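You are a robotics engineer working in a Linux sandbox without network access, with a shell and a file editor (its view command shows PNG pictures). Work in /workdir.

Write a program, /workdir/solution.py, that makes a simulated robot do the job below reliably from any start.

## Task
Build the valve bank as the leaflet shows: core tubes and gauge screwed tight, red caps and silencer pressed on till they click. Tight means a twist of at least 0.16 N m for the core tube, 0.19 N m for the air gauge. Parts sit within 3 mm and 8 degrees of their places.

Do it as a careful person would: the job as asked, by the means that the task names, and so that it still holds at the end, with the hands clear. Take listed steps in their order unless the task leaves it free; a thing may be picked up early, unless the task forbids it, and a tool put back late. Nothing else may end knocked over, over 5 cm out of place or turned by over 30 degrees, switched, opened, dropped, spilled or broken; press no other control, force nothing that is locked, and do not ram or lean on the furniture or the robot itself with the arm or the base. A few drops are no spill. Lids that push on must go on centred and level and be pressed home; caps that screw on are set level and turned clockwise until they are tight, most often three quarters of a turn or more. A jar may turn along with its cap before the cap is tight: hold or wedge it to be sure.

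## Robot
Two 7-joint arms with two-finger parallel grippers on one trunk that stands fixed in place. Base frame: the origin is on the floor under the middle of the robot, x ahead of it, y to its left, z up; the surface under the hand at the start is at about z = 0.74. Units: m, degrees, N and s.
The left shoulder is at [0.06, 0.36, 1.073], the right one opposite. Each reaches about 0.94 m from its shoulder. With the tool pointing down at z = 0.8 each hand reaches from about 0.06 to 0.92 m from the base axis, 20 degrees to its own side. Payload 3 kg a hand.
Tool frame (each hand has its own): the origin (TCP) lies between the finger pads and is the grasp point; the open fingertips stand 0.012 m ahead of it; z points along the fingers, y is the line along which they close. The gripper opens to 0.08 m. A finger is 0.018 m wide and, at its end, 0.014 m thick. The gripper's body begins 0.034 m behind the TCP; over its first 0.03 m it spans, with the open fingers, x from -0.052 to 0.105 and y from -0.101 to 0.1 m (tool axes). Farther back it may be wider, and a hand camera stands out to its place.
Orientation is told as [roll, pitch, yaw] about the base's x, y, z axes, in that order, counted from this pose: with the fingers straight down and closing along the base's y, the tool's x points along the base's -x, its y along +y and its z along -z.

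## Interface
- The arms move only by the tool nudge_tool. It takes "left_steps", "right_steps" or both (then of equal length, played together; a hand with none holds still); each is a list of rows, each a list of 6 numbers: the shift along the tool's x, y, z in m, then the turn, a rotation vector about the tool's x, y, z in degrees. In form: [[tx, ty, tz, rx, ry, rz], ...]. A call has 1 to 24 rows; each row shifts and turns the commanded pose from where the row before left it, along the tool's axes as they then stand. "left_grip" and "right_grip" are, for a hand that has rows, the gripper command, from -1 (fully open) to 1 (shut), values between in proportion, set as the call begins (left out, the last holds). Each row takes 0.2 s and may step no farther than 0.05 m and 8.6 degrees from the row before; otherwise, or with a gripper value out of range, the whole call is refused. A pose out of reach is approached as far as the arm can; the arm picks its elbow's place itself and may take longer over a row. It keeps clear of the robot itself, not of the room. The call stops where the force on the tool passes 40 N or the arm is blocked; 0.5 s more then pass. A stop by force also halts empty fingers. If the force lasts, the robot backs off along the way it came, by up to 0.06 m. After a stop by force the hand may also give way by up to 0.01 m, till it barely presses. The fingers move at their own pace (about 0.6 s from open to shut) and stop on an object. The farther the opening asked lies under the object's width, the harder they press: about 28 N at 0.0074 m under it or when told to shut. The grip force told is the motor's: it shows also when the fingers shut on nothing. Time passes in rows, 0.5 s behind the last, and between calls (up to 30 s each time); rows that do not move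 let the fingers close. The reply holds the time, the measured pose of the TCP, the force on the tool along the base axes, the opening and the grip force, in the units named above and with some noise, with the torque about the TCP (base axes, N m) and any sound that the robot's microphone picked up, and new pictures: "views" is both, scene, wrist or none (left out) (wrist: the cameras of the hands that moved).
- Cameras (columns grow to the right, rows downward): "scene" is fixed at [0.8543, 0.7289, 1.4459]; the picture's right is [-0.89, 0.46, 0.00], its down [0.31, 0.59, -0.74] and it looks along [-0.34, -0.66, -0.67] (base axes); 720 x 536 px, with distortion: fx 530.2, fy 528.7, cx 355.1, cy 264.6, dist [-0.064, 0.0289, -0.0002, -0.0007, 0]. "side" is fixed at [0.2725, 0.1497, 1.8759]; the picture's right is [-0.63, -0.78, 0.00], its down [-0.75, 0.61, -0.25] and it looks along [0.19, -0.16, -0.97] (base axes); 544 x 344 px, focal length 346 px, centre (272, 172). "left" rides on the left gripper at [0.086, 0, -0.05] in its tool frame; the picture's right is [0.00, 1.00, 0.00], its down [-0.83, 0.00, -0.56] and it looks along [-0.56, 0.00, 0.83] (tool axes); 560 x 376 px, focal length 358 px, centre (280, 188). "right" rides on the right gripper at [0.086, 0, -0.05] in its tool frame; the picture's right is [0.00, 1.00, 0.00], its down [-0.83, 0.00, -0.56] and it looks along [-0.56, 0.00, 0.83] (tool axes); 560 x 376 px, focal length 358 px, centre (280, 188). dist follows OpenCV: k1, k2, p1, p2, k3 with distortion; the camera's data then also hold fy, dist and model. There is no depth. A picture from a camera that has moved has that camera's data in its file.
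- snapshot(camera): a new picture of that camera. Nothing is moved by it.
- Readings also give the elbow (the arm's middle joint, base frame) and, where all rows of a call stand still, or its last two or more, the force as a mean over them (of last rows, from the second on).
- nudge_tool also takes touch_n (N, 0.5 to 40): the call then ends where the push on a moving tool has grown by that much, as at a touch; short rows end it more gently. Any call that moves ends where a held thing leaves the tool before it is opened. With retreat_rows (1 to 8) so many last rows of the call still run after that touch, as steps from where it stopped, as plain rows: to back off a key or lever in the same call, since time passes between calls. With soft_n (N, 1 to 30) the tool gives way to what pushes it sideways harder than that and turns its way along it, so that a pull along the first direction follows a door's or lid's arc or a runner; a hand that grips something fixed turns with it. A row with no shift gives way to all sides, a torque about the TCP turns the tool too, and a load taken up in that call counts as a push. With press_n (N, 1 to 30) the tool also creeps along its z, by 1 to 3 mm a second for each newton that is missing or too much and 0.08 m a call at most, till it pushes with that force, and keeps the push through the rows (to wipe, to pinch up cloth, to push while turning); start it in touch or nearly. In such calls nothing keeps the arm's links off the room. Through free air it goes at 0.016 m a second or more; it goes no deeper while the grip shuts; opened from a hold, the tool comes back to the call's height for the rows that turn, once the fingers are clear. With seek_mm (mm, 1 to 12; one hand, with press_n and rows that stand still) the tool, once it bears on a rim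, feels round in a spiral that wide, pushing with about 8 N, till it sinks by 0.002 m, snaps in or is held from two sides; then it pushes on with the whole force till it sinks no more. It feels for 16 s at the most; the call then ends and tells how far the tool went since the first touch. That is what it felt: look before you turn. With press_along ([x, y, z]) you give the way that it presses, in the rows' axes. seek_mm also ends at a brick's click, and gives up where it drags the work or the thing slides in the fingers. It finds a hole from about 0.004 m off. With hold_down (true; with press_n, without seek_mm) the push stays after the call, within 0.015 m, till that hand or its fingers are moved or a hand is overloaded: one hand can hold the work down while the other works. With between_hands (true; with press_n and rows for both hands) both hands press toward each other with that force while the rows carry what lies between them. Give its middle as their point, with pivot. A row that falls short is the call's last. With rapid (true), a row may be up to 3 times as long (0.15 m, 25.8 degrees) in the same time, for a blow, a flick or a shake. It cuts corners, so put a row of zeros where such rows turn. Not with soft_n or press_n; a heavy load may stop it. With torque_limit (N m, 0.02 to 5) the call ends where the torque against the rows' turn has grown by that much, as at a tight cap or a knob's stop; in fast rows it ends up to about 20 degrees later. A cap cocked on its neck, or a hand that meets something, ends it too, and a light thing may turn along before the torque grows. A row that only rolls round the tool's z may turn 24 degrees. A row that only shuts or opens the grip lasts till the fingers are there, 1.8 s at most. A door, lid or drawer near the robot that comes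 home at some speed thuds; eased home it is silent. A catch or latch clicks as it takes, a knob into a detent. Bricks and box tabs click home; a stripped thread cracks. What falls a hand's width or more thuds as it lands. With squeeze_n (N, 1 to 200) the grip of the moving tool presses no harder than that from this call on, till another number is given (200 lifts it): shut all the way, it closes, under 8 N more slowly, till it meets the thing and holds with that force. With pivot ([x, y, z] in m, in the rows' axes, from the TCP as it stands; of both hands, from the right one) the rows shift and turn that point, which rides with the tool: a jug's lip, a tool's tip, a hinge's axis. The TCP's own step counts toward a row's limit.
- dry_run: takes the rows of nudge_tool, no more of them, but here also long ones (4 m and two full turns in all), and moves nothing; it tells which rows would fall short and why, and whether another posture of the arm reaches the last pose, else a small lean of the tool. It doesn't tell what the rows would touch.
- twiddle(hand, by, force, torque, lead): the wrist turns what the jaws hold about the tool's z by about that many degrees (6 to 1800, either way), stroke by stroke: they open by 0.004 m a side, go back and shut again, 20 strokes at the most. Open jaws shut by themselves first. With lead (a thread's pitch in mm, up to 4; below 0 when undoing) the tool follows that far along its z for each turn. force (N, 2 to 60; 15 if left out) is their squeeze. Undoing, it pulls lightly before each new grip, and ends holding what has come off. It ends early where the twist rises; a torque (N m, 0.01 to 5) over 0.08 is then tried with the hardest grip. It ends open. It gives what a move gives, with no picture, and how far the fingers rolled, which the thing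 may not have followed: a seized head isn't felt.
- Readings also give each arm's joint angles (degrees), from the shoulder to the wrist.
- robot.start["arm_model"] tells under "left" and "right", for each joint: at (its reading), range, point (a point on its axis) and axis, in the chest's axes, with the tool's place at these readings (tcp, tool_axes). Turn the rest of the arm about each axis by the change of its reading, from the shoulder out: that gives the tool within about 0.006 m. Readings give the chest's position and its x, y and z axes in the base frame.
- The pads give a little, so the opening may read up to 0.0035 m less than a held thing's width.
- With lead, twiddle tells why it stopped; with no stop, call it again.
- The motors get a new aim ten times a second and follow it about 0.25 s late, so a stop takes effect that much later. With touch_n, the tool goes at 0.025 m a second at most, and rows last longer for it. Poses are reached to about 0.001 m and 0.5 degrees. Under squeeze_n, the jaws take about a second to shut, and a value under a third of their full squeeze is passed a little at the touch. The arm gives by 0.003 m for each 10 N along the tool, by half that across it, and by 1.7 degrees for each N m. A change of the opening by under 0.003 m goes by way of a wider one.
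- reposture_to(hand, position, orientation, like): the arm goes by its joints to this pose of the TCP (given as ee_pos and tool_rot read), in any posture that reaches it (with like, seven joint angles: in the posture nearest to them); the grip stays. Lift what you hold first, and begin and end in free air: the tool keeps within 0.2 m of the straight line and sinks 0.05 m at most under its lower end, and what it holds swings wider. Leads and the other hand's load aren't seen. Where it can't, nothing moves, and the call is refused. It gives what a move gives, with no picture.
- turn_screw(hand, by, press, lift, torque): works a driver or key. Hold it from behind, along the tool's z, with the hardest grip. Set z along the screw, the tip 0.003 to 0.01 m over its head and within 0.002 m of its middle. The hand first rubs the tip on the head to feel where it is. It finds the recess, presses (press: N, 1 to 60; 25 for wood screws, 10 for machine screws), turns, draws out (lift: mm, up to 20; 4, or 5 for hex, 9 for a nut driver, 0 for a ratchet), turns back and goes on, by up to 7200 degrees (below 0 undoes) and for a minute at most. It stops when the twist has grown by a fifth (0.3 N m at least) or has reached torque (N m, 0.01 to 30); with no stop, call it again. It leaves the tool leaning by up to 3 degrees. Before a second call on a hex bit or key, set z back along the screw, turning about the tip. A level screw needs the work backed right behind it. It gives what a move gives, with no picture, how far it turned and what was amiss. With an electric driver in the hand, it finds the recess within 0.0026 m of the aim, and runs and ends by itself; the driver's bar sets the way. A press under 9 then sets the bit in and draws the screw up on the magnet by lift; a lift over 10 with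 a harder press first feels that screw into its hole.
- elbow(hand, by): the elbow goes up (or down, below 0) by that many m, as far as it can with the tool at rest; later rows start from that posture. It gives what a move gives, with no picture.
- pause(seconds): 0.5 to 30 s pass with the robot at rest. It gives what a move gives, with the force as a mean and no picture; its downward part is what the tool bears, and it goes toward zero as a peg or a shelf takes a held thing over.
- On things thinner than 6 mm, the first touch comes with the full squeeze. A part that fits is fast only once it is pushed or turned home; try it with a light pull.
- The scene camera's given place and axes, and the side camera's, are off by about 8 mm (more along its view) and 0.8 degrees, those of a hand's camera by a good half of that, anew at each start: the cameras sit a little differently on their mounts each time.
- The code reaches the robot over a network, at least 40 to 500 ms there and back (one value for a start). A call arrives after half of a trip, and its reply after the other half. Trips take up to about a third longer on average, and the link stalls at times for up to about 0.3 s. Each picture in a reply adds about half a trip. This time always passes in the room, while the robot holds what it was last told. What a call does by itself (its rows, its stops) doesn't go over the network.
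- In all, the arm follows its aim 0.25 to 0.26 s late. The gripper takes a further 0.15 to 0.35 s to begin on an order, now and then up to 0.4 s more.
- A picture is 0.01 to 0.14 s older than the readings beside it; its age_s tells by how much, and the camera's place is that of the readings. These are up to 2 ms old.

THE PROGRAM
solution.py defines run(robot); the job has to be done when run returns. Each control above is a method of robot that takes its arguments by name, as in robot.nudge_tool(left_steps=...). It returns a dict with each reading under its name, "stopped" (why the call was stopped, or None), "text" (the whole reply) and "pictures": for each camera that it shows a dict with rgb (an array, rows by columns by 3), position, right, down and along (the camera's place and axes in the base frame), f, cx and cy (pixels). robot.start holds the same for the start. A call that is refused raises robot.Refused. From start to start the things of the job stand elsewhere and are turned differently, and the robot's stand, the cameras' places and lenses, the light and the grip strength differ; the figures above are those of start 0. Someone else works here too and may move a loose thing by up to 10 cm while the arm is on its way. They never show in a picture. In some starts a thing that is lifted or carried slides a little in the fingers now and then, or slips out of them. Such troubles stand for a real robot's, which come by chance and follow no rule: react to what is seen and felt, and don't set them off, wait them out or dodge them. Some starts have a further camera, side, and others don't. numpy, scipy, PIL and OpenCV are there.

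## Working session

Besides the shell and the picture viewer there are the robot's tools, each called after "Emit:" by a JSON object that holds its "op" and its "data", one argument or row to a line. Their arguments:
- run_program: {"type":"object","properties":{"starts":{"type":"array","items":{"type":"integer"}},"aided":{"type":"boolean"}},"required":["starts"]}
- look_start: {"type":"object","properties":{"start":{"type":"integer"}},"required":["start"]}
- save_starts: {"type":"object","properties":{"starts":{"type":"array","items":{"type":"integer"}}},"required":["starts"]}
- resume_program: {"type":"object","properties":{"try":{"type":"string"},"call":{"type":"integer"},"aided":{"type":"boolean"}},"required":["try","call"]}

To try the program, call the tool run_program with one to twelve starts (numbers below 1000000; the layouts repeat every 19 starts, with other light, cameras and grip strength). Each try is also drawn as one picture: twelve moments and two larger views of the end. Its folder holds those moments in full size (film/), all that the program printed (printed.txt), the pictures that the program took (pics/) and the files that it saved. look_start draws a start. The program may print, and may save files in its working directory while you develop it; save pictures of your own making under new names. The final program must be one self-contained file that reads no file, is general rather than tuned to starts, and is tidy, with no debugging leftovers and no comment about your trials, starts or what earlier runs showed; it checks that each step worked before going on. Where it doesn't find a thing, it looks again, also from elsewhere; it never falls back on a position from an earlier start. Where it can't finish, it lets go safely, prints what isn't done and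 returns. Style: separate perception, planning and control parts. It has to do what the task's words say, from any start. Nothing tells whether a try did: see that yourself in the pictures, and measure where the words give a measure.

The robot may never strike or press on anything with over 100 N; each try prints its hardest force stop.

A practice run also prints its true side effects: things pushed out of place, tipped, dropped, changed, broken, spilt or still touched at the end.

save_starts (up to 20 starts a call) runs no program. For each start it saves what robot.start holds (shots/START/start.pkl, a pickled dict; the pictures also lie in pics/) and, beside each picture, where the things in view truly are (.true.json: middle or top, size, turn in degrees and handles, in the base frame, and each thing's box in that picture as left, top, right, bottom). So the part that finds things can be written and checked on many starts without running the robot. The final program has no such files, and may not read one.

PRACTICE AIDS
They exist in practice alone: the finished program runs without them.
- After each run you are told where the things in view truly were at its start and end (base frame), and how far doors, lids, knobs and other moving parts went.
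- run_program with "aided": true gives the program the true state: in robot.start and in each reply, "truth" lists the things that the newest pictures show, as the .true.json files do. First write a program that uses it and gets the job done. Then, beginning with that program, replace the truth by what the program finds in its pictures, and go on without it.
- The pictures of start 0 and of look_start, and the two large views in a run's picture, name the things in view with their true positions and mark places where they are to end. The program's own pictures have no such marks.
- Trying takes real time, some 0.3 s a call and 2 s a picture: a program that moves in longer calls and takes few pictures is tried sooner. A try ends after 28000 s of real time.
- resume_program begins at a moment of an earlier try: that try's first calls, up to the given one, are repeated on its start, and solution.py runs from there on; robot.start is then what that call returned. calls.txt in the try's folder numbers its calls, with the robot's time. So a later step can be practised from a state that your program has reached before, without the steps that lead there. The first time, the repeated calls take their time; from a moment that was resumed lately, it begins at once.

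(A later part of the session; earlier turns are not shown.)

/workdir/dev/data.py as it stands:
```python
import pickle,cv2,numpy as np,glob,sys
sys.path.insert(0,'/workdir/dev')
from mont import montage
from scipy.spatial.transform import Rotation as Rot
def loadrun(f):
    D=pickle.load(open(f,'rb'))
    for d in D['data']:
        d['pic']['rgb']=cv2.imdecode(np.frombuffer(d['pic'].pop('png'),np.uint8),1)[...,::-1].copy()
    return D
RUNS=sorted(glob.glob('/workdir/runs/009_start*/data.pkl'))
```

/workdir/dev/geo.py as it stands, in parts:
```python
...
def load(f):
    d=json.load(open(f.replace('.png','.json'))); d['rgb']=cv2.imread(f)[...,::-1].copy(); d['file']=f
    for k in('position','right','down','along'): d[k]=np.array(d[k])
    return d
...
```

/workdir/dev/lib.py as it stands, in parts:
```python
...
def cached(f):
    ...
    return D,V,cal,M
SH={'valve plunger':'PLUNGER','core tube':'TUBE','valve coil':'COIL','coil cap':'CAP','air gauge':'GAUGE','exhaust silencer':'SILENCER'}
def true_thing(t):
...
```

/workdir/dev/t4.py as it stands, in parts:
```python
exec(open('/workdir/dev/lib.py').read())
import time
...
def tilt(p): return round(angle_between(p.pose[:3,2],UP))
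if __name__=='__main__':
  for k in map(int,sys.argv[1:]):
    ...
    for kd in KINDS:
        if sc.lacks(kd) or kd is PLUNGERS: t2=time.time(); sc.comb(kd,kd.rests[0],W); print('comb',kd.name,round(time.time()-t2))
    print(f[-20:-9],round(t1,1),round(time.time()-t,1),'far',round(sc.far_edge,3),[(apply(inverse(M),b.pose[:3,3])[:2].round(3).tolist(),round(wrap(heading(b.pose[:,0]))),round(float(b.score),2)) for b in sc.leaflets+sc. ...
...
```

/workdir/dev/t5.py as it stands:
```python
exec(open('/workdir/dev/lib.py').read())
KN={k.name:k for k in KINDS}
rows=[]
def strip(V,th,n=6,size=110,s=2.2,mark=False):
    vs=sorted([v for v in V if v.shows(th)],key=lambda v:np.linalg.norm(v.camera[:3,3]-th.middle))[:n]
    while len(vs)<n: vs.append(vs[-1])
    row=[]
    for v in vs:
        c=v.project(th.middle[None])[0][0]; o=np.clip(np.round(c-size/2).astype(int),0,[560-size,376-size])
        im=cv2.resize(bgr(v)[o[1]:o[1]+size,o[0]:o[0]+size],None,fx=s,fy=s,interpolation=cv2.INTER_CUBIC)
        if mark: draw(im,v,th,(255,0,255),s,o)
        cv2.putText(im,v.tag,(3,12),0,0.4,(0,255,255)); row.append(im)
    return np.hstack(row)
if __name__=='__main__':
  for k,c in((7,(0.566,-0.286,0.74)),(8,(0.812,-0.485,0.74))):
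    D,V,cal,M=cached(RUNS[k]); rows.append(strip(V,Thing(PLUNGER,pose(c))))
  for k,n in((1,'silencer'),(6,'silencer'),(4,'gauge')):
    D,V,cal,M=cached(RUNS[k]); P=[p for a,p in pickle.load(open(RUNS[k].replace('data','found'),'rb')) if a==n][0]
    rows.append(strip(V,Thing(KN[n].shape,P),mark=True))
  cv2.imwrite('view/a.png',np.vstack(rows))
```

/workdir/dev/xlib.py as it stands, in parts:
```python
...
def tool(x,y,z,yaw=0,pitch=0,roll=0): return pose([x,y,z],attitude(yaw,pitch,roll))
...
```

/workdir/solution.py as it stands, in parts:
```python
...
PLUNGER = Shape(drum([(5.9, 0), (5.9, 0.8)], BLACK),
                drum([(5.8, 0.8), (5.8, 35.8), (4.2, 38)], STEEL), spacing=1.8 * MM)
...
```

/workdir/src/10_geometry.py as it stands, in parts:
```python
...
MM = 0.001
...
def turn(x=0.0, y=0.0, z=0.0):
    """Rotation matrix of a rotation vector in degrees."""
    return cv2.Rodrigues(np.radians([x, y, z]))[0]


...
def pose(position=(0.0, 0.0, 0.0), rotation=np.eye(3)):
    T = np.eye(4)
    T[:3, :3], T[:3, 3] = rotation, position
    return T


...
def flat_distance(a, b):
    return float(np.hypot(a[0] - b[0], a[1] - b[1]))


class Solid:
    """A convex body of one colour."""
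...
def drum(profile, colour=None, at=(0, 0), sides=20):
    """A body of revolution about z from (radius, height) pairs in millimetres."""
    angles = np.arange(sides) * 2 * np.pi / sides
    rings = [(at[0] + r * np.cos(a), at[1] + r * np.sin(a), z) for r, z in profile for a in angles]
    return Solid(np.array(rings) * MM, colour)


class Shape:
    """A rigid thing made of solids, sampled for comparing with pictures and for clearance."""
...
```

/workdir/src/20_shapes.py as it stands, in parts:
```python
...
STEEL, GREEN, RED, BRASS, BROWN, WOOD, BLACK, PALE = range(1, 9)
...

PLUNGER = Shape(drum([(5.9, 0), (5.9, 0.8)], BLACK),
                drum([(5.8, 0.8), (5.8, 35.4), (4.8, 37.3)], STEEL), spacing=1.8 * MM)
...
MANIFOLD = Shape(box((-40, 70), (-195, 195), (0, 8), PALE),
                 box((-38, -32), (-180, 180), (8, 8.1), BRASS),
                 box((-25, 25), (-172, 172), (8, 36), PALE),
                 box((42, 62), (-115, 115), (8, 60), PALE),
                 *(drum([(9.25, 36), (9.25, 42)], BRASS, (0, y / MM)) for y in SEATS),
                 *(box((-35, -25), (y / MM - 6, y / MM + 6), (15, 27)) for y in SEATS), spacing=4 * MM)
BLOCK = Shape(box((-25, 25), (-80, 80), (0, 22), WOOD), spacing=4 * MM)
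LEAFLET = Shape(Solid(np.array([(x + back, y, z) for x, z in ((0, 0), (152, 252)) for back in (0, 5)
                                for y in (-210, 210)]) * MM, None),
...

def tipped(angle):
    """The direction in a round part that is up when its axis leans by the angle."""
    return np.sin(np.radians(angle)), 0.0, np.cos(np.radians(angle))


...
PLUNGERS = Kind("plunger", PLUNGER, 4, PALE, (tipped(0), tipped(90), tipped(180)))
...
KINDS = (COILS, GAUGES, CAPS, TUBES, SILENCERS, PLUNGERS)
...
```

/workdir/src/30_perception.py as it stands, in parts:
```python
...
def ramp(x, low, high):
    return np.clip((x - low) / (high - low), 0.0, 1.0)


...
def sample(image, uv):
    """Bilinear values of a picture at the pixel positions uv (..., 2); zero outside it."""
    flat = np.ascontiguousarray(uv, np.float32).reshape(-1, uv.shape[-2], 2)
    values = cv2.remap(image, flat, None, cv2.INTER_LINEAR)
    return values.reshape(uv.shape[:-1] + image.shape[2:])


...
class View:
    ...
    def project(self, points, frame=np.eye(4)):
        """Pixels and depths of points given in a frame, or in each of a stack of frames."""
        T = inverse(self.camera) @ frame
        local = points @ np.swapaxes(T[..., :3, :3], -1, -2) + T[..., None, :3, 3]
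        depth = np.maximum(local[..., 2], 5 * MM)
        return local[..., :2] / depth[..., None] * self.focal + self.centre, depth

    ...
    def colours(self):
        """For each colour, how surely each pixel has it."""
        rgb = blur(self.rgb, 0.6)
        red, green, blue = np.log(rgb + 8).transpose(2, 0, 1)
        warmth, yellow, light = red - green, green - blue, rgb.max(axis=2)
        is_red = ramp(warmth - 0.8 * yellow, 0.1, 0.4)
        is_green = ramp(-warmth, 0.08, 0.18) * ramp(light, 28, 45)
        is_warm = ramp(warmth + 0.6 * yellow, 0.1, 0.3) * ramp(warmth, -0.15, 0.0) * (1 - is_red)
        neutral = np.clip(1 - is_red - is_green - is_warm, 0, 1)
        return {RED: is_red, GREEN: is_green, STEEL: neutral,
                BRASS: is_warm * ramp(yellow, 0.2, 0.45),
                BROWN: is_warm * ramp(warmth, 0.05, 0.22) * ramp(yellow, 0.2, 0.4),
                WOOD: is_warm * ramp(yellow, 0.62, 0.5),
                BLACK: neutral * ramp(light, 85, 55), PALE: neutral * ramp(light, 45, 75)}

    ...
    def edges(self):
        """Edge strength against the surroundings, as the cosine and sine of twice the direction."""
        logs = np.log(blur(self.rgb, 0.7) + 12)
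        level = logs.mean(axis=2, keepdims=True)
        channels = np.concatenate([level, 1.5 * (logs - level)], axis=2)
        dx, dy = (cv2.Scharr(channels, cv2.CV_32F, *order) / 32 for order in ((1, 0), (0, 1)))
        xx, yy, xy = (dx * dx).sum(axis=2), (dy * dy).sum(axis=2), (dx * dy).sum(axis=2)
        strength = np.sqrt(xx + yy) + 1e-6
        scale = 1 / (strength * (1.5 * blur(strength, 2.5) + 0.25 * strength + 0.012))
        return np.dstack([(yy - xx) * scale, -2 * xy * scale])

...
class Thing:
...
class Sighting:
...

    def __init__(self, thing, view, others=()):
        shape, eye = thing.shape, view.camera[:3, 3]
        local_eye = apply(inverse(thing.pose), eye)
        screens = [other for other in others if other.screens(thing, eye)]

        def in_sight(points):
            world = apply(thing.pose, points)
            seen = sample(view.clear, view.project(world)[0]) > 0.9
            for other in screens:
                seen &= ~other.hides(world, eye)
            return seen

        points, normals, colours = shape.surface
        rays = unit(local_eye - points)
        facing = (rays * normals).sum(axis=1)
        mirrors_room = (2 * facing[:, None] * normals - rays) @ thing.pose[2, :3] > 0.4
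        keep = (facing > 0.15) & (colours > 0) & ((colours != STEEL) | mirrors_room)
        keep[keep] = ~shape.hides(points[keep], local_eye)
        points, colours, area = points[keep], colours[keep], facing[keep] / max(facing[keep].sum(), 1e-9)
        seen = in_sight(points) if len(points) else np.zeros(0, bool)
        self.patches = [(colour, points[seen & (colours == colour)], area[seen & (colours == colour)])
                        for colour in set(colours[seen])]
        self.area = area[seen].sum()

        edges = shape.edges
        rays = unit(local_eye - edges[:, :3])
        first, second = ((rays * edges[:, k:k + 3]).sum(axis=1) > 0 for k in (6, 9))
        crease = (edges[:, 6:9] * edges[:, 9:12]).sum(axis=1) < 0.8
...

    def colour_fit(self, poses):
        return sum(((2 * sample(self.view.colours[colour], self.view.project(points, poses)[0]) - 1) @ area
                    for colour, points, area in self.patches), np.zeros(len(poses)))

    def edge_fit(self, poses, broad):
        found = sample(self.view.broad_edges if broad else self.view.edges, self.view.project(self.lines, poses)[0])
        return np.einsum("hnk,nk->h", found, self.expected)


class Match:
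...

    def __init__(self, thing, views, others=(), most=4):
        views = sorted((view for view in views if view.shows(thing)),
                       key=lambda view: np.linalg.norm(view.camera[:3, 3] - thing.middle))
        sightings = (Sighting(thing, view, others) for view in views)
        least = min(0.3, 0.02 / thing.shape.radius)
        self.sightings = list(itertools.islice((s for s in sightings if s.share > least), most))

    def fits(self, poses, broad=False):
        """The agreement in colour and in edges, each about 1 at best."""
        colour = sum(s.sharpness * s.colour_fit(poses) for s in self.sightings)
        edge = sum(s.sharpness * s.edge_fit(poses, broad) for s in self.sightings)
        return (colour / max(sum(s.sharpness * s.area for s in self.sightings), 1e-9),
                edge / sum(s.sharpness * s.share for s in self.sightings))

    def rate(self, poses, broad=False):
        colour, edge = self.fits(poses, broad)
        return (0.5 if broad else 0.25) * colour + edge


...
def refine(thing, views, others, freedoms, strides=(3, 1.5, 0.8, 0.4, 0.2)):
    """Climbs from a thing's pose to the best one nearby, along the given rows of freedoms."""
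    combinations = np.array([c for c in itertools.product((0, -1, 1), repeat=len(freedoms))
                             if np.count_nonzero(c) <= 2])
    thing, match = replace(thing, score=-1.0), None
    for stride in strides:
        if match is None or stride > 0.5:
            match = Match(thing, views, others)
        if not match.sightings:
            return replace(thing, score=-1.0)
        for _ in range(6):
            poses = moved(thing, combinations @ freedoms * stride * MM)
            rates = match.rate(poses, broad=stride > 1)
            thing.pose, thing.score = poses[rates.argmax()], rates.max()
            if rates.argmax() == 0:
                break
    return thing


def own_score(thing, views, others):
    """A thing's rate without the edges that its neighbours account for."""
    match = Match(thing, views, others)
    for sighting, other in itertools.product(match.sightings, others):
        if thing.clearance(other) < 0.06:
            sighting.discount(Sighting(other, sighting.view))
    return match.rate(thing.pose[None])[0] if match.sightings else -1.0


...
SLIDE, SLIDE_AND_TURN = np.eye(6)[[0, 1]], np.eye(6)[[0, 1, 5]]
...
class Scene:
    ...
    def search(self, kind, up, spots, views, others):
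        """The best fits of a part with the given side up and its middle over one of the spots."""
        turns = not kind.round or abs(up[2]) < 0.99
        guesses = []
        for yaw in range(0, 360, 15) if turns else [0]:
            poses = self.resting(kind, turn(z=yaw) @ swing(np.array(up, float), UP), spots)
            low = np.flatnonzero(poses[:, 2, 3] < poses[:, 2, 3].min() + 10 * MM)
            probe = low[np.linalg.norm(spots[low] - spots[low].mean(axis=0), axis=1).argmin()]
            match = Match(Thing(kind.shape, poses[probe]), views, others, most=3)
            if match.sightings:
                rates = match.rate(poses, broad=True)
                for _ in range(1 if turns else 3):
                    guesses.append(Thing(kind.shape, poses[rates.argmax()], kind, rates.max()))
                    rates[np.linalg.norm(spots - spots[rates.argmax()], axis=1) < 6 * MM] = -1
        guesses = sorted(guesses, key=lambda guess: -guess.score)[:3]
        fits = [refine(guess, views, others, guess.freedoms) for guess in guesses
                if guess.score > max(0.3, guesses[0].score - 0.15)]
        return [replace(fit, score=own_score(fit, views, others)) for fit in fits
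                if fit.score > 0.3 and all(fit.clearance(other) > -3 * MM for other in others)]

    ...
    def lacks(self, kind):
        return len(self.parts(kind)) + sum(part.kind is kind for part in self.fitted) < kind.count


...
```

View /workdir/view/a.png

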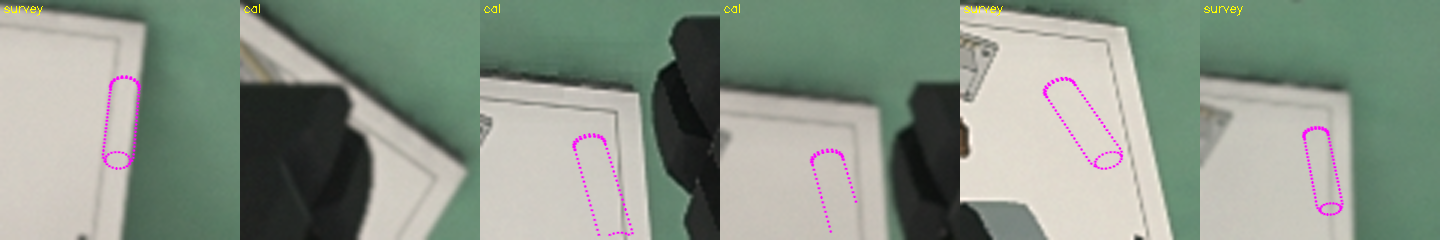

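```bash
cd /workdir; python - <<'E'
p='src/20_shapes.py'; s=open(p).read()
a=s.index('LEAFLET = '); b=s.index('def tipped')
s=s[:a]+'''LEAFLET = Shape(Solid(np.array([(x, y, z) for x, z in ((0, 0), (152, 252), (157, 252), (200, 0))
                                for y in (-210, 210)]) * MM, None), spacing=10 * MM)


'''+s[b:]
open(p,'w').write(s)
p='src/30_perception.py'; s=open(p).read()
a=s.index('    def fits(self, poses'); b=s.index('    def rate(self')
s=s[:a]+'''    def fits(self, poses, broad=False):
        """The agreement in colour and in edges, each about 1 at best."""
        weights = np.array([s.sharpness * (s.in_sight(poses) + 1e-3) for s in self.sightings]).T
        areas, shares = np.array([(s.area + 1e-6, s.share) for s in self.sightings]).T
        colour = np.array([s.colour_fit(poses) for s in self.sightings]).T
        edge = np.array([s.edge_fit(poses, broad) for s in self.sightings]).T
        return (weights * colour).sum(axis=1) / (weights @ areas), (weights * edge).sum(axis=1) / (weights @ shares)

'''+s[b:]
s=s.replace('''    def colour_fit(self, poses):''','''    def in_sight(self, poses):
        """For each pose, the share of it that is in the picture and not behind the fingers."""
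        return sample(self.view.clear, self.view.project(self.lines[::8], poses)[0]).mean(axis=1)

    def colour_fit(self, poses):''')
s=s.replace("def in_sight(points):","def unhidden(points):").replace("seen = in_sight(","seen = unhidden(")
s=s.replace('''    return match.rate(thing.pose[None])[0] if match.sightings else -1.0
''','''    evidence = ramp(sum(sighting.share for sighting in match.sightings), 0.0, 0.7)
    return evidence * match.rate(thing.pose[None])[0] if match.sightings else -1.0
''')
s=s.replace("views, others, most=3)","views, others)").replace("others=(), most=4):","others=()):").replace("if s.share > least), most))","if s.share > least), 4))")
s=s.replace("return np.dstack([(yy - xx) * scale, -2 * xy * scale])","return np.dstack([yy - xx, -2 * xy]) * (scale * self.clear)[..., None]")
open(p,'w').write(s)
s=open('dev/t4.py').read()
s=s.replace("if sc.lacks(kd) or kd is PLUNGERS:","if sc.lacks(kd):")
open('dev/t4.py','w').write(s)
E
(python dev/t4.py 0 1 2 3 4 > /tmp/a.txt & python dev/t4.py 5 6 7 8 > /tmp/b.txt; wait); cat /tmp/a.txt /tmp/b.txt | cut -c1-500 | grep -v "^   fails" | sed 's/far.*\[(\[/ /' | cut -c1-200 | sed 's/), (.*//'
```

```text
009_start19 12.3 41.4  0.241, 0.053], -9, 0.8
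   ['0.89/0.8', '1.04/0.6', '0.81/0.5', '0.67/0.5'] ['?0.72@[0.663 0.29  0.762] t0']
   missed []
009_start21 3.3 32.3  0.224, 0.045], -10, 0.82
   ['0.76/0.2', '0.90/0.4', '0.94/0.5', '0.79/1.3'] ['?0.83@[0.679 0.151 0.762] t0']
   missed []
009_start24 3.3 42.8  0.229, -0.066], -10, 0.75
   ['0.60/0.7', '0.93/0.7', '0.80/0.8', '0.82/0.3'] ['?0.78@[0.726 0.186 0.762] t0']
   missed []
009_start27 3.0 38.7  0.221, 0.005], 5, 0.74
   ['0.93/0.2', '0.99/0.4', '0.94/0.5', '0.49/1.3'] ['?0.75@[0.724 0.216 0.762] t0']
   missed []
009_start29 3.4 33.8  0.239, 0.103], 1, 0.91
   ['0.87/0.3', '0.96/0.3', '0.78/0.4', '0.74/0.7'] ['?0.90@[ 0.453 -0.111  0.76 ] t90', '?0.77@[0.687 0.492 0.762] t0']
   missed []
009_start32 9.3 49.7  0.218, -0.068], 0, 0.9
   ['0.84/0.5', '0.59/1.5t90', '0.88/0.8', '0.78/1.0'] ['?0.72@[0.836 0.485 0.762] t0']
   missed []
009_start34 3.3 30.6  0.232, 0.061], 8, 0.88
   ['0.80/0.7', '0.69/0.8', '0.91/0.1', '0.86/0.7'] ['?0.97@[ 0.636 -0.43   0.759] t0', '?0.72@[0.679 0.076 0.762] t0']
   missed []
009_start36 3.9 61.3  0.249, -0.051], 6, 0.86
   ['0.83/0.2', '0.70/0.6', '0.86/0.9', '0.76/0.6'] ['?0.65@[0.771 0.36  0.762] t0']
   missed []
009_start37 3.3 62.2  0.242, 0.056], 5, 0.75
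   ['0.82/0.1', '0.74/0.0', '0.91/0.6', '0.67/1.1'] ['0.52/1.8t180', '?0.75@[0.668 0.104 0.762] t0']
   missed []
```

```bash
cd /workdir; cat dev/x1.py; cut -c1-330 runs/010_start19/log.txt | head -50; grep -h -i -A6 "dry\|fall short" runs/009_start19/printed.txt | head -12 | cut -c1-900
```

```text
def shape_test(rig):
    a=rig.arms[0]; rig.arms[1].move(tool(0.33,-0.52,1.05))
    a.move(tool(0.37,0.50,0.95,0),opening=0.02)
    for yaw,p,r,z in((0,0,0,0.76),(0,0,15,0.77),(0,0,30,0.79),(-90,25,0,0.77),(-90,35,0,0.79),(-90,50,0,0.815),(-90,65,0,0.84),(90,-40,0,0.77),(90,-55,0,0.78),(90,-65,0,0.79),(90,-75,0,0.80),(90,-85,0,0.82)):
        a.move(tool(0.37,0.50,0.88,yaw,p,r)); a.move(tool(0.37,0.50,z,yaw,p,r),rest=1)
        a.move(tool(0.37,0.50,0.74,yaw,p,r),stride=0.003,touch_n=3); log(show(a,f'{yaw} {p} {r}'))
        a.move(tool(0.37,0.50,0.88,yaw,p,r))
    a.move(tool(0.40,0.45,0.95))
def tube_in(rig,M,a,xy,S):
    a.move(tool(*xy,0.92),opening=0.045); a.move(tool(*xy,0.84)); v=a.look('close'); t=near(rig,'core tube',xy)
    th=refine(Thing(TUBE,pose([*t['centre'][:2],0.74])),[v],[],np.eye(6)[:2]); xy=th.pose[:2,3]; log('tube',xy,t['centre'])
    a.move(tool(*xy,0.778),stride=0.015); a.settle(tool(*xy,0.774),tries=2); a.grip(SHUT); log(show(a,'grip'))
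    a.move(tool(*xy,0.89)); a.move(tool(*S,0.89,70)); a.move(tool(*S,0.852,70)); a.settle(tool(*S,0.8435,70)); log(show(a,'over'))
    a.move(tool(*S,0.808,70),stride=0.003,touch_n=6); log(show(a,'ins'))
    if a.pose[2,3]>0.8155: a.nudge([STILL]*4,press_n=8,seek_mm=3); a.goal=a.pose; log(show(a,'seek'))
    for i in range(5):
        stop=a.nudge(roll(270,24,0.001),torque_limit=0.12); log(show(a,'turn'),near(rig,'core tube',S))
        a.grip(0.028); a.goal=a.pose; a.move(tool(*S,a.pose[2,3],70))
        if stop: break
        a.grip(SHUT)
def state(rig,a,S,tag):
    t=near(rig,'core tube',S); log(show(a,tag),'YAW',t['yaw'],t['foot_top_z'])
def torque_test(rig,xy,strong):
    a=rig.arms[0]; M=quick_cal(rig,[a]); S=apply(M,[0,0.09,0])[:2]
    tube_in(rig,M,a,xy,S); a.look(); state(rig,a,S,'start')
    a.grip(SHUT)
    for i in range(9):
        a.nudge(roll(3,1.5)); state(rig,a,S,'step')
        T=[]
        for k in range(2): rig.call('pause',seconds=0.5); T.append(a.reading('ft_torque')[2])
        log('   ',T)
    a.grip(0.028); a.look(); state(rig,a,S,'open')
    for per in (6,20):
        a.grip(SHUT); a.nudge(roll(40,per)); state(rig,a,S,'slip%d'%per); a.grip(0.028); a.look(); state(rig,a,S,'open')
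    a.goal=a.pose; a.move(tool(*S,a.pose[2,3],70))
    rig.call('twiddle',hand='left',by=60,force=30,torque=0.2,lead=1.0); state(rig,a,S,'twiddle'); a.look(); state(rig,a,S,'open')
    a.goal=a.pose; a.move(tool(*S,0.81,0),opening=0.045); a.settle(tool(*S,0.805,0))
    a.move(tool(*S,0.789,0),stride=0.002,touch_n=3); state(rig,a,S,'palm')
    a.move(shifted(a.goal,0.0005*UP)); a.grip(SHUT); a.look(); rig.robot.snapshot(camera='scene'); state(rig,a,S,'nut')
    for i in range(8):
        a.nudge(roll(3,1.5)); state(rig,a,S,'nutstep')
    a.grip(0.045); a.look(); state(rig,a,S,'open'); a.goal=a.pose; a.move(shifted(a.goal,0.08*UP))
def run(robot):
    rig=Rig(robot); x=[t for t in robot.start['truth'] if t['name']=='valve plunger'][0]['centre']
    if abs(x[0]-0.451)<0.002: shape_test(rig); torque_test(rig,(0.672,0.436),1)
    else: torque_test(rig,(0.398,0.02),0)
    save()
0 0 0 t=9 p=[0.3696 0.4992 0.7522] r=[0.0 0.0 -0.1] F=[0.1 0.0 0.9] T=[0.01 -0.02 -0.01] gap=0.0204 gf=0.1 stopped in row 4 (left hand): the force on the tool changed by as much as was asked; the commanded pose now lies on the row's line, as far along as th
0 0 15 t=16 p=[0.3702 0.5001 0.7581] r=[14.8 0.0 0.2] F=[-1.0 -0.3 1.0] T=[0.05 -0.03 -0.03] gap=0.0204 gf=0.1 stopped in row 7 (left hand): the force on the tool changed by as much as was asked; the commanded pose now lies on the row's line, as far along as th
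0 0 30 t=23 p=[0.3698 0.4995 0.7631] r=[30.4 0.0 -0.1] F=[0.2 0.5 0.5] T=[0.04 0.0 0.02] gap=0.0204 gf=0.2 stopped in row 11 (left hand): the force on the tool changed by as much as was asked; the commanded pose now lies on the row's line, as far along as t
-90 25 0 t=31 p=[0.3705 0.5006 0.7547] r=[0.2 24.8 -89.9] F=[0.3 -0.6 1.5] T=[0.0 0.01 0.02] gap=0.0204 gf=0.3 stopped in row 7 (left hand): the force on the tool changed by as much as was asked; the commanded pose now lies on the row's line, as far along as th
-90 35 0 t=38 p=[0.3701 0.4994 0.7552] r=[-0.3 35.0 -90.3] F=[0.4 -0.3 0.5] T=[0.04 0.05 -0.01] gap=0.0203 gf=0.1 stops so far: 1, the hardest at 40 N stopped in row 14 (left hand): the force on the tool passed its limit at 40 N (the readings are from after the stop); the commanded pose is now the me
-90 50 0 t=47 p=[0.3698 0.4998 0.7549] r=[-0.2 50.1 -90.1] F=[0.0 0.6 -0.1] T=[-0.03 0.0 -0.01] gap=0.0204 gf=0.1 stops so far: 1, the hardest at 40 N stopped in row 22 (left hand): the force on the tool changed by as much as was asked; the commanded pose now lies on the row's line, as far along as t
-90 65 0 t=56 p=[0.3696 0.4982 0.7676] r=[0.5 64.4 -89.4] F=[-0.3 0.0 1.0] T=[-0.05 0.0 0.02] gap=0.0204 gf=0.2 stops so far: 1, the hardest at 40 N stopped in row 2 (left hand): the force on the tool changed by as much as was asked; the commanded pose now lies on the row's line, as far along as th
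90 -40 0 t=68 p=[0.3695 0.4999 0.8752] r=[22.2 -38.8 57.3] F=[-0.5 0.1 -0.1] T=[0.0 -0.02 0.03] gap=0.0204 gf=0.1 left hand out of reach, approached as far as the arm can: row 7 (row 7: the arm would meet the robot's body; short by 0.003 m and 1.0 degrees) stops so far: 1, the hardest at 40 N
90 -55 0 t=73 p=[0.3695 0.4999 0.8752] r=[22.2 -38.8 57.3] F=[0.4 0.4 -0.8] T=[-0.01 -0.01 0.0] gap=0.0204 gf=0.2 left hand out of reach, approached as far as the arm can: row 2 (row 2: the arm would meet the robot's body; short by 0.003 m and 1.0 degrees) stops so far: 1, the hardest at 40 N
90 -65 0 t=78 p=[0.3695 0.4999 0.8752] r=[22.2 -38.8 57.3] F=[-0.7 0.0 -0.7] T=[-0.03 -0.01 0.01] gap=0.0204 gf=0.0 left hand out of reach, approached as far as the arm can: row 5 (row 5: the arm would meet the robot's body; short by 0.003 m and 1.0 degrees) stops so far: 1, the hardest at 40 N
90 -75 0 t=82 p=[0.3695 0.4999 0.8752] r=[22.2 -38.8 57.3] F=[-0.3 0.4 -0.9] T=[-0.04 0.01 -0.01] gap=0.0204 gf=0.1 left hand out of reach, approached as far as the arm can: row 2 (row 2: the arm would meet the robot's body; short by 0.003 m and 1.0 degrees) stops so far: 1, the hardest at 40 N
90 -85 0 t=86 p=[0.3695 0.4999 0.8752] r=[22.2 -38.8 57.3] F=[-0.2 0.4 -0.4] T=[-0.01 0.0 0.0] gap=0.0204 gf=0.0 left hand out of reach, approached as far as the arm can: row 5 (row 5: the arm would meet the robot's body; short by 0.003 m and 1.0 degrees) stops so far: 1, the hardest at 40 N
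tube [0.6718 0.4358] [0.672, 0.436, 0.767]
grip t=133 p=[0.6719 0.4361 0.7735] r=[0.0 -0.1 -0.1] F=[0.1 -0.2 -0.1] T=[0.0 0.0 0.0] gap=0.0163 gf=43.9 stops so far: 1, the hardest at 40 N
over t=138 p=[0.5683 0.0704 0.8433] r=[-0.2 0.0 69.8] F=[0.3 0.5 -1.5] T=[0.01 -0.03 0.0] gap=0.0163 gf=44.3 stops so far: 1, the hardest at 40 N
ins t=141 p=[0.568 0.0703 0.8127] r=[0.0 0.0 69.8] F=[-0.9 0.1 -0.7] T=[0.05 0.12 -0.02] gap=0.0163 gf=44.0 stops so far: 1, the hardest at 40 N stopped in row 12 (left hand): the force on the tool changed by as much as was asked; the commanded pose now lies on the row's line, as far along as t
turn t=144 p=[0.5678 0.0702 0.8119] r=[-0.1 0.2 160.8] F=[-0.3 -0.8 0.7] T=[0.0 -0.02 -0.03] gap=0.0163 gf=44.0 stops so far: 1, the hardest at 40 N {'name': 'core tube', 'centre': [0.568, 0.07, 0.806], 'size': [0.03, 0.03, 0.054], 'yaw': 108.0, 'tilt': 0, 'foot_top_z': [0.778, 0.833]}
turn t=158 p=[0.568 0.0702 0.8111] r=[-0.1 -0.1 159.6] F=[0.7 0.3 2.3] T=[0.01 -0.02 -0.01] gap=0.0166 gf=43.9 stops so far: 1, the hardest at 40 N {'name': 'core tube', 'centre': [0.568, 0.07, 0.805], 'size': [0.03, 0.03, 0.054], 'yaw': -162.0, 'tilt': 0, 'foot_top_z': [0.778, 0.832]}
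turn t=172 p=[0.5677 0.0702 0.8096] r=[-0.1 0.0 159.8] F=[-4.2 -1.1 -0.5] T=[-0.06 0.01 -0.06] gap=0.0165 gf=43.4 stops so far: 1, the hardest at 40 N {'name': 'core tube', 'centre': [0.568, 0.07, 0.804], 'size': [0.03, 0.03, 0.054], 'yaw': -73.0, 'tilt': 0, 'foot_top_z': [0.777, 0.831]}
turn t=185 p=[0.5685 0.0704 0.809] r=[0.0 0.1 171.9] F=[1.4 -2.9 0.8] T=[-0.05 0.03 -0.04] gap=0.0164 gf=44.1 stops so far: 1, the hardest at 40 N stopped in row 12 (left hand): the torque grew by the amount asked; the commanded pose is now the measured one {'name': 'core tube', 'centre': [0.568, 0.07, 0.803], 'size': [0.03, 0.0
start t=196 p=[0.5676 0.0703 0.809] r=[0.1 -0.2 69.9] F=[0.8 -0.1 1.1] T=[0.0 -0.04 -0.06] gap=0.0282 gf=0.0 stops so far: 1, the hardest at 40 N YAW 34.0 [0.776, 0.831]
step t=198 p=[0.5678 0.0703 0.809] r=[0.1 -0.2 67.2] F=[0.4 -1.0 0.4] T=[-0.02 0.01 0.16] gap=0.0164 gf=44.3 stops so far: 1, the hardest at 40 N YAW 32.0 [0.776, 0.831]
    [np.float64(0.19), np.float64(0.12)]
step t=201 p=[0.5678 0.0703 0.809] r=[0.1 -0.2 64.5] F=[-0.1 0.5 -0.6] T=[0.03 0.0 0.21] gap=0.0164 gf=43.8 stops so far: 1, the hardest at 40 N YAW 29.0 [0.776, 0.831]
    [np.float64(0.13), np.float64(0.18)]
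step t=204 p=[0.5678 0.0703 0.809] r=[0.1 -0.2 61.4] F=[-0.5 0.8 0.4] T=[0.03 0.04 0.25] gap=0.0164 gf=43.9 stops so far: 1, the hardest at 40 N YAW 26.0 [0.776, 0.831]
    [np.float64(0.2), np.float64(0.15)]
step t=207 p=[0.5679 0.0704 0.809] r=[0.1 -0.2 58.5] F=[-0.5 0.6 0.3] T=[-0.02 -0.01 0.25] gap=0.0164 gf=43.5 stops so far: 1, the hardest at 40 N YAW 24.0 [0.776, 0.831]
    [np.float64(0.2), np.float64(0.18)]
step t=210 p=[0.568 0.0705 0.809] r=[0.0 -0.3 55.4] F=[0.4 -1.5 -0.6] T=[0.06 -0.04 0.23] gap=0.0164 gf=44.1 stops so far: 1, the hardest at 40 N YAW 23.0 [0.776, 0.831]
    [np.float64(0.2), np.float64(0.17)]
step t=213 p=[0.5681 0.0706 0.809] r=[0.0 -0.3 52.5] F=[-0.5 -0.3 0.6] T=[-0.03 -0.03 0.27] gap=0.0165 gf=44.1 stops so far: 1, the hardest at 40 N YAW 22.0 [0.776, 0.831]
    [np.float64(0.21), np.float64(0.19)]
step t=216 p=[0.5681 0.0705 0.809] r=[0.0 -0.3 49.6] F=[-0.2 0.1 -0.3] T=[0.03 -0.02 0.19] gap=0.0167 gf=44.2 stops so far: 1, the hardest at 40 N YAW 21.0 [0.776, 0.831]
    [np.float64(0.17), np.float64(0.18)]
step t=219 p=[0.5684 0.0707 0.8089] r=[0.0 -0.3 46.7] F=[1.9 0.8 -0.7] T=[0.0 -0.02 0.26] gap=0.0167 gf=43.9 stops so far: 1, the hardest at 40 N YAW 21.0 [0.776, 0.831]
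    [np.float64(0.16), np.float64(0.15)]
step t=222 p=[0.5681 0.0704 0.8089] r=[0.0 -0.3 43.4] F=[-0.5 -0.8 0.1] T=[0.02 -0.03 0.17] gap=0.0165 gf=43.8 stops so far: 1, the hardest at 40 N YAW 21.0 [0.776, 0.831]
    [np.float64(0.11), np.float64(0.09)]
open t=227 p=[0.5681 0.0704 0.8089] r=[0.0 -0.3 42.8] F=[-0.1 0.9 0.1] T=[0.01 -0.01 0.0] gap=0.0286 gf=0.0 stops so far: 1, the hardest at 40 N YAW 21.0 [0.776, 0.831]
slip6 t=230 p=[0.5683 0.0703 0.8089] r=[0.0 -0.2 3.3] F=[3.0 -0.3 0.0] T=[0.03 0.04 0.19] gap=0.0164 gf=43.9 stops so far: 1, the hardest at 40 N YAW 17.0 [0.776, 0.831]
open t=232 p=[0.5681 0.0704 0.8087] r=[0.0 -0.2 3.2] F=[0.3 0.2 0.1] T=[-0.02 -0.04 0.02] gap=0.0282 gf=0.1 stops so far: 1, the hardest at 40 N YAW 17.0 [0.776, 0.831]
slip20 t=234 p=[0.5679 0.0705 0.8088] r=[0.0 -0.3 -36.7] F=[-1.0 0.5 0.1] T=[-0.03 0.06 0.07] gap=0.0165 gf=43.8 stops so far: 1, the hardest at 40 N YAW 17.0 [0.776, 0.831]
open t=236 p=[0.5679 0.0704 0.8088] r=[0.1 0.0 -36.9] F=[-0.1 -0.7 -0.4] T=[-0.01 0.0 0.02] gap=0.0284 gf=0.1 stops so far: 1, the hardest at 40 N YAW 17.0 [0.776, 0.831]
twiddle t=252 p=[0.5678 0.0701 0.8085] r=[0.1 0.0 63.7] F=[-0.2 -0.2 0.4] T=[0.0 0.01 0.04] gap=0.0275 gf=0.2 stops so far: 1, the hardest at 40 N fingers rolled: 2.0 strokes: 2 stopped: the twist at the wrist rose to the torque asked for YAW 17.0 [0.776, 0.831]
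open t=252 p=[0.5679 0.0701 0.8085] r=[0.1 0.0 63.7] F=[-0.7 0.3 -0.4] T=[-0.01 0.01 0.01] gap=0.0275 gf=0.2 stops so far: 1, the hardest at 40 N YAW 17.0 [0.776, 0.831]
palm t=261 p=[0.5674 0.0706 0.7965] r=[0.0 0.1 -0.1] F=[-0.1 -0.4 0.5] T=[0.01 0.0 0.02] gap=0.0455 gf=0.1 stops so far: 1, the hardest at 40 N stopped in row 7 (left hand): the force on the tool changed by as much as was asked; the commanded pose now lies on the row's line, as far along as th YAW 17.0 [0.776, 0.831]
nut t=264 p=[0.5671 0.0703 0.7971] r=[0.0 0.1 -0.1] F=[-0.6 -1.2 0.4] T=[0.02 0.04 0.02] gap=0.0284 gf=43.8 stops so far: 1, the hardest at 40 N YAW 17.0 [0.776, 0.831]
nutstep t=265 p=[0.5668 0.0702 0.7971] r=[-0.1 0.0 -1.6] F=[0.5 -3.5 -0.8] T=[0.0 -0.03 0.61] gap=0.0284 gf=44.1 stops so far: 1, the hardest at 40 N YAW 17.0 [0.776, 0.831]
nutstep t=266 p=[0.5674 0.0702 0.7972] r=[0.0 0.0 -5.1] F=[0.2 -1.6 -0.1] T=[0.01 0.01 0.56] gap=0.0287 gf=44.7 stops so far: 1, the hardest at 40 N YAW 17.0 [0.776, 0.831]
```

```bash
cd /workdir
cat > dev/t8.py <<'E'
exec(open('/workdir/dev/t5.py').read().split("if __name__")[0])
D,V,cal,M=cached(RUNS[5])
P=[P for n,P in pickle.load(open(RUNS[5].replace('data','found'),'rb')) if n=='plunger' and P[2,2]<0.5][0]
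th=refine(Thing(PLUNGER,P,PLUNGERS),V,[],SLIDE_AND_TURN); print(th.score,th.middle,th.pose[:3,2])
cv2.imwrite('view/a.png',np.vstack([strip(V,th,n=3,size=100,s=5),strip(V,th,n=3,mark=True,size=100,s=5)]))
E
python dev/t8.py
```

```text
0.7743377161282323 [0.71820037 0.40286677 0.7459    ] [ 5.62047264e-02 -9.98419265e-01  6.12323400e-17]
```

View /workdir/view/a.png

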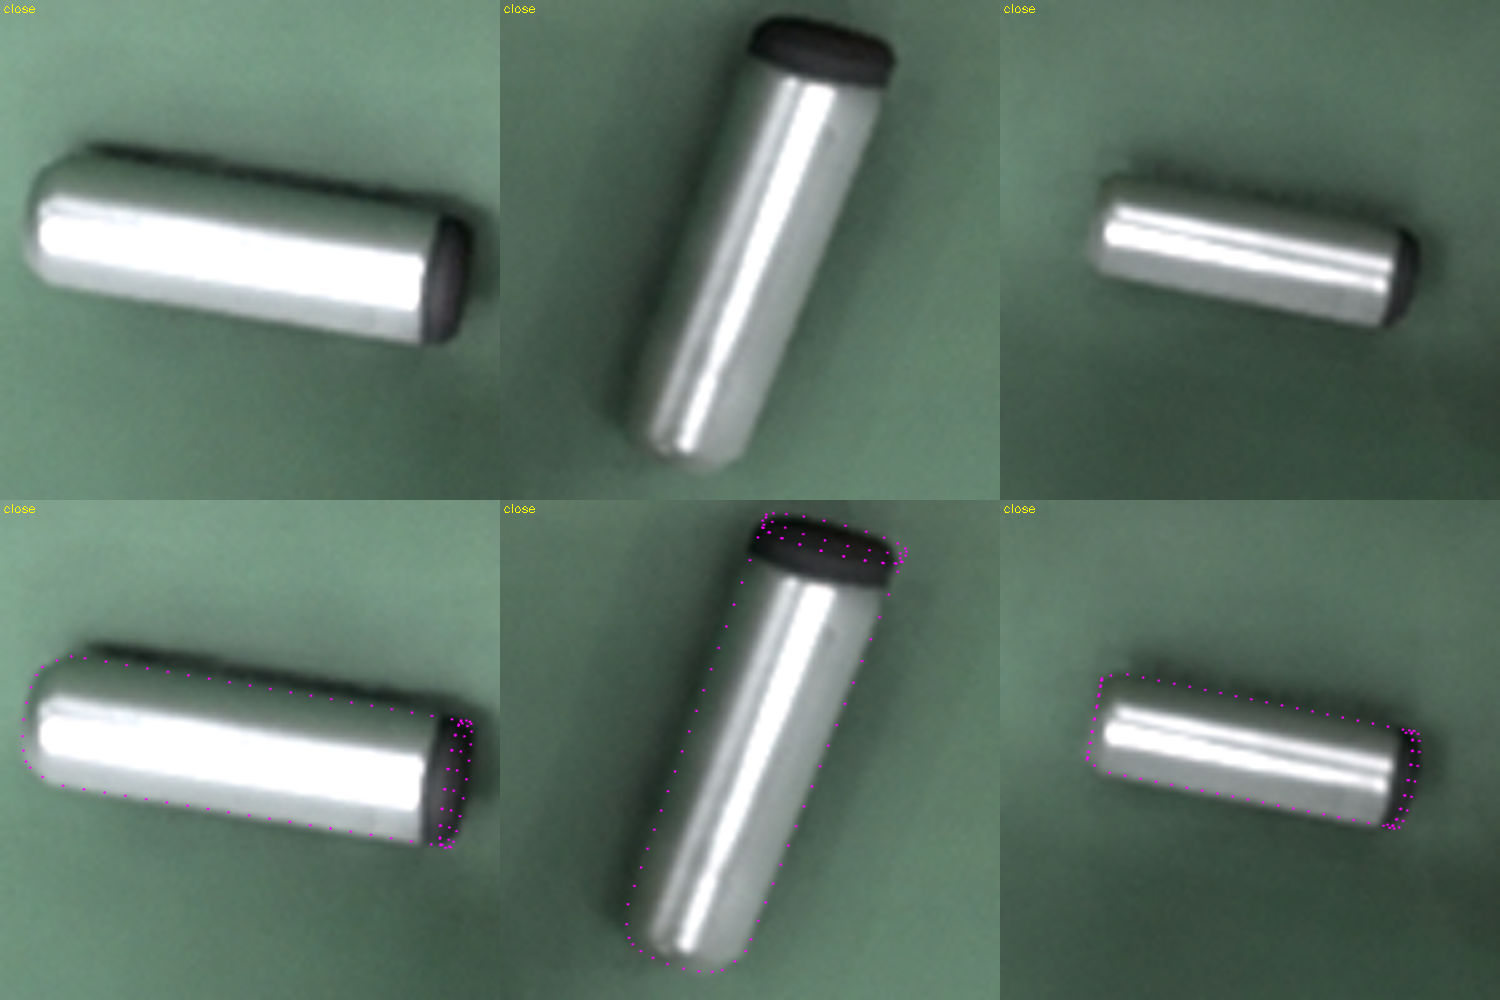

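```bash
cd /workdir; python - <<'E'
p='src/20_shapes.py'; s=open(p).read()
a=s.index('PLUNGER = '); b=s.index('TUBE = ')
s=s[:a]+'''PLUNGER = Shape(drum([(5, 0), (5.8, 1), (5.8, 3)], BLACK),
                drum([(5.8, 3), (5.8, 35.6), (4.8, 37.5)], STEEL), spacing=1.8 * MM)
'''+s[b:]
open(p,'w').write(s)
p='src/30_perception.py'; s=open(p).read()
s=s.replace('''        return {RED: is_red, GREEN: is_green, STEEL: neutral,
''','''        pale = neutral * ramp(light, 45, 75)
        return {RED: is_red, GREEN: is_green, PALE: pale, STEEL: pale, BLACK: neutral * ramp(light, 85, 55),
''').replace('''                WOOD: is_warm * ramp(yellow, 0.62, 0.5),
                BLACK: neutral * ramp(light, 85, 55), PALE: neutral * ramp(light, 45, 75)}''','''                WOOD: is_warm * ramp(yellow, 0.62, 0.5)}''')
s=s.replace('''        points, colours, area = points[keep], colours[keep], facing[keep] / max(facing[keep].sum(), 1e-9)
''','''        points, colours = points[keep], colours[keep]
        area = facing[keep] / np.sqrt(np.bincount(colours, facing[keep])[colours])
        area /= max(area.sum(), 1e-9)
''')
open(p,'w').write(s)
E
cat > dev/t9.py <<'E'
exec(open('/workdir/dev/lib.py').read())
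KN={k.name:k for k in KINDS}; NAME={'valve plunger':'plunger','core tube':'core tube','valve coil':'coil','coil cap':'cap'}
R={}
for f in RUNS:
    D,V,cal,M=cached(f); F=[Thing(KN[n].shape,P,KN[n],1) for n,P in pickle.load(open(f.replace('data','found'),'rb'))]; man=Thing(MANIFOLD,M)
    for v in V:
        if v.tag!='close': continue
        p=min(F,key=lambda p:flat_distance(p.middle,v.tool[:3,3]))
        if flat_distance(p.middle,v.tool[:3,3])>0.035 or v.tool[2,3]>0.86: continue
        O=[man]+[q for q in F if q is not p]
        r=refine(p,[v],O,p.freedoms); s=own_score(r,[v],O)
        fl=replace(r,pose=r.pose@pose(p.shape.middle)@pose(rotation=turn(x=180))@pose(-p.shape.middle)); fl=refine(fl,[v],O,p.freedoms); s2=own_score(fl,[v],O)
        T=[t for t in v.truth if NAME.get(t['name'])==p.kind.name and flat_distance(t['centre'],r.middle)<0.005]
        e=v.tool[:3,:3].T@(r.middle-T[0]['centre'])*1000 if T else np.full(3,np.nan)
        R.setdefault(p.kind.name,[]).append((s,s-s2,*e[:2]))
for k,a in R.items():
    a=np.array(a); print(k,len(a),'score',np.sort(a[:,0]).round(2)[[0,1,2,len(a)//2]] if len(a)>3 else a[:,0],'margin',np.sort(a[:,1]).round(2)[:5],np.median(a[:,1]).round(2),'bias',np.nanmean(a[:,2:],0).round(2),np.nanstd(a[:,2:],0).round(2))
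E
python dev/t9.py 2>/dev/null
```

```text
core tube 23 score [0.78 0.8  0.81 0.86] margin [0.62 0.65 0.76 0.82 0.83] 0.86 bias [ 0.06 -0.06] [0.33 0.32]
coil 24 score [0.77 0.81 0.84 0.89] margin [0.19 0.24 0.25 0.26 0.28] 0.37 bias [-0.13 -0.06] [0.37 0.4 ]
plunger 25 score [0.56 0.56 0.59 0.73] margin [0.3  0.35 0.35 0.35 0.36] 0.45 bias [0.32 0.05] [0.34 0.32]
cap 23 score [0.89 0.89 0.94 1.01] margin [-0.04 -0.02 -0.02 -0.02 -0.01] 0.0 bias [ 0.08 -0.15] [0.3  0.43]
```

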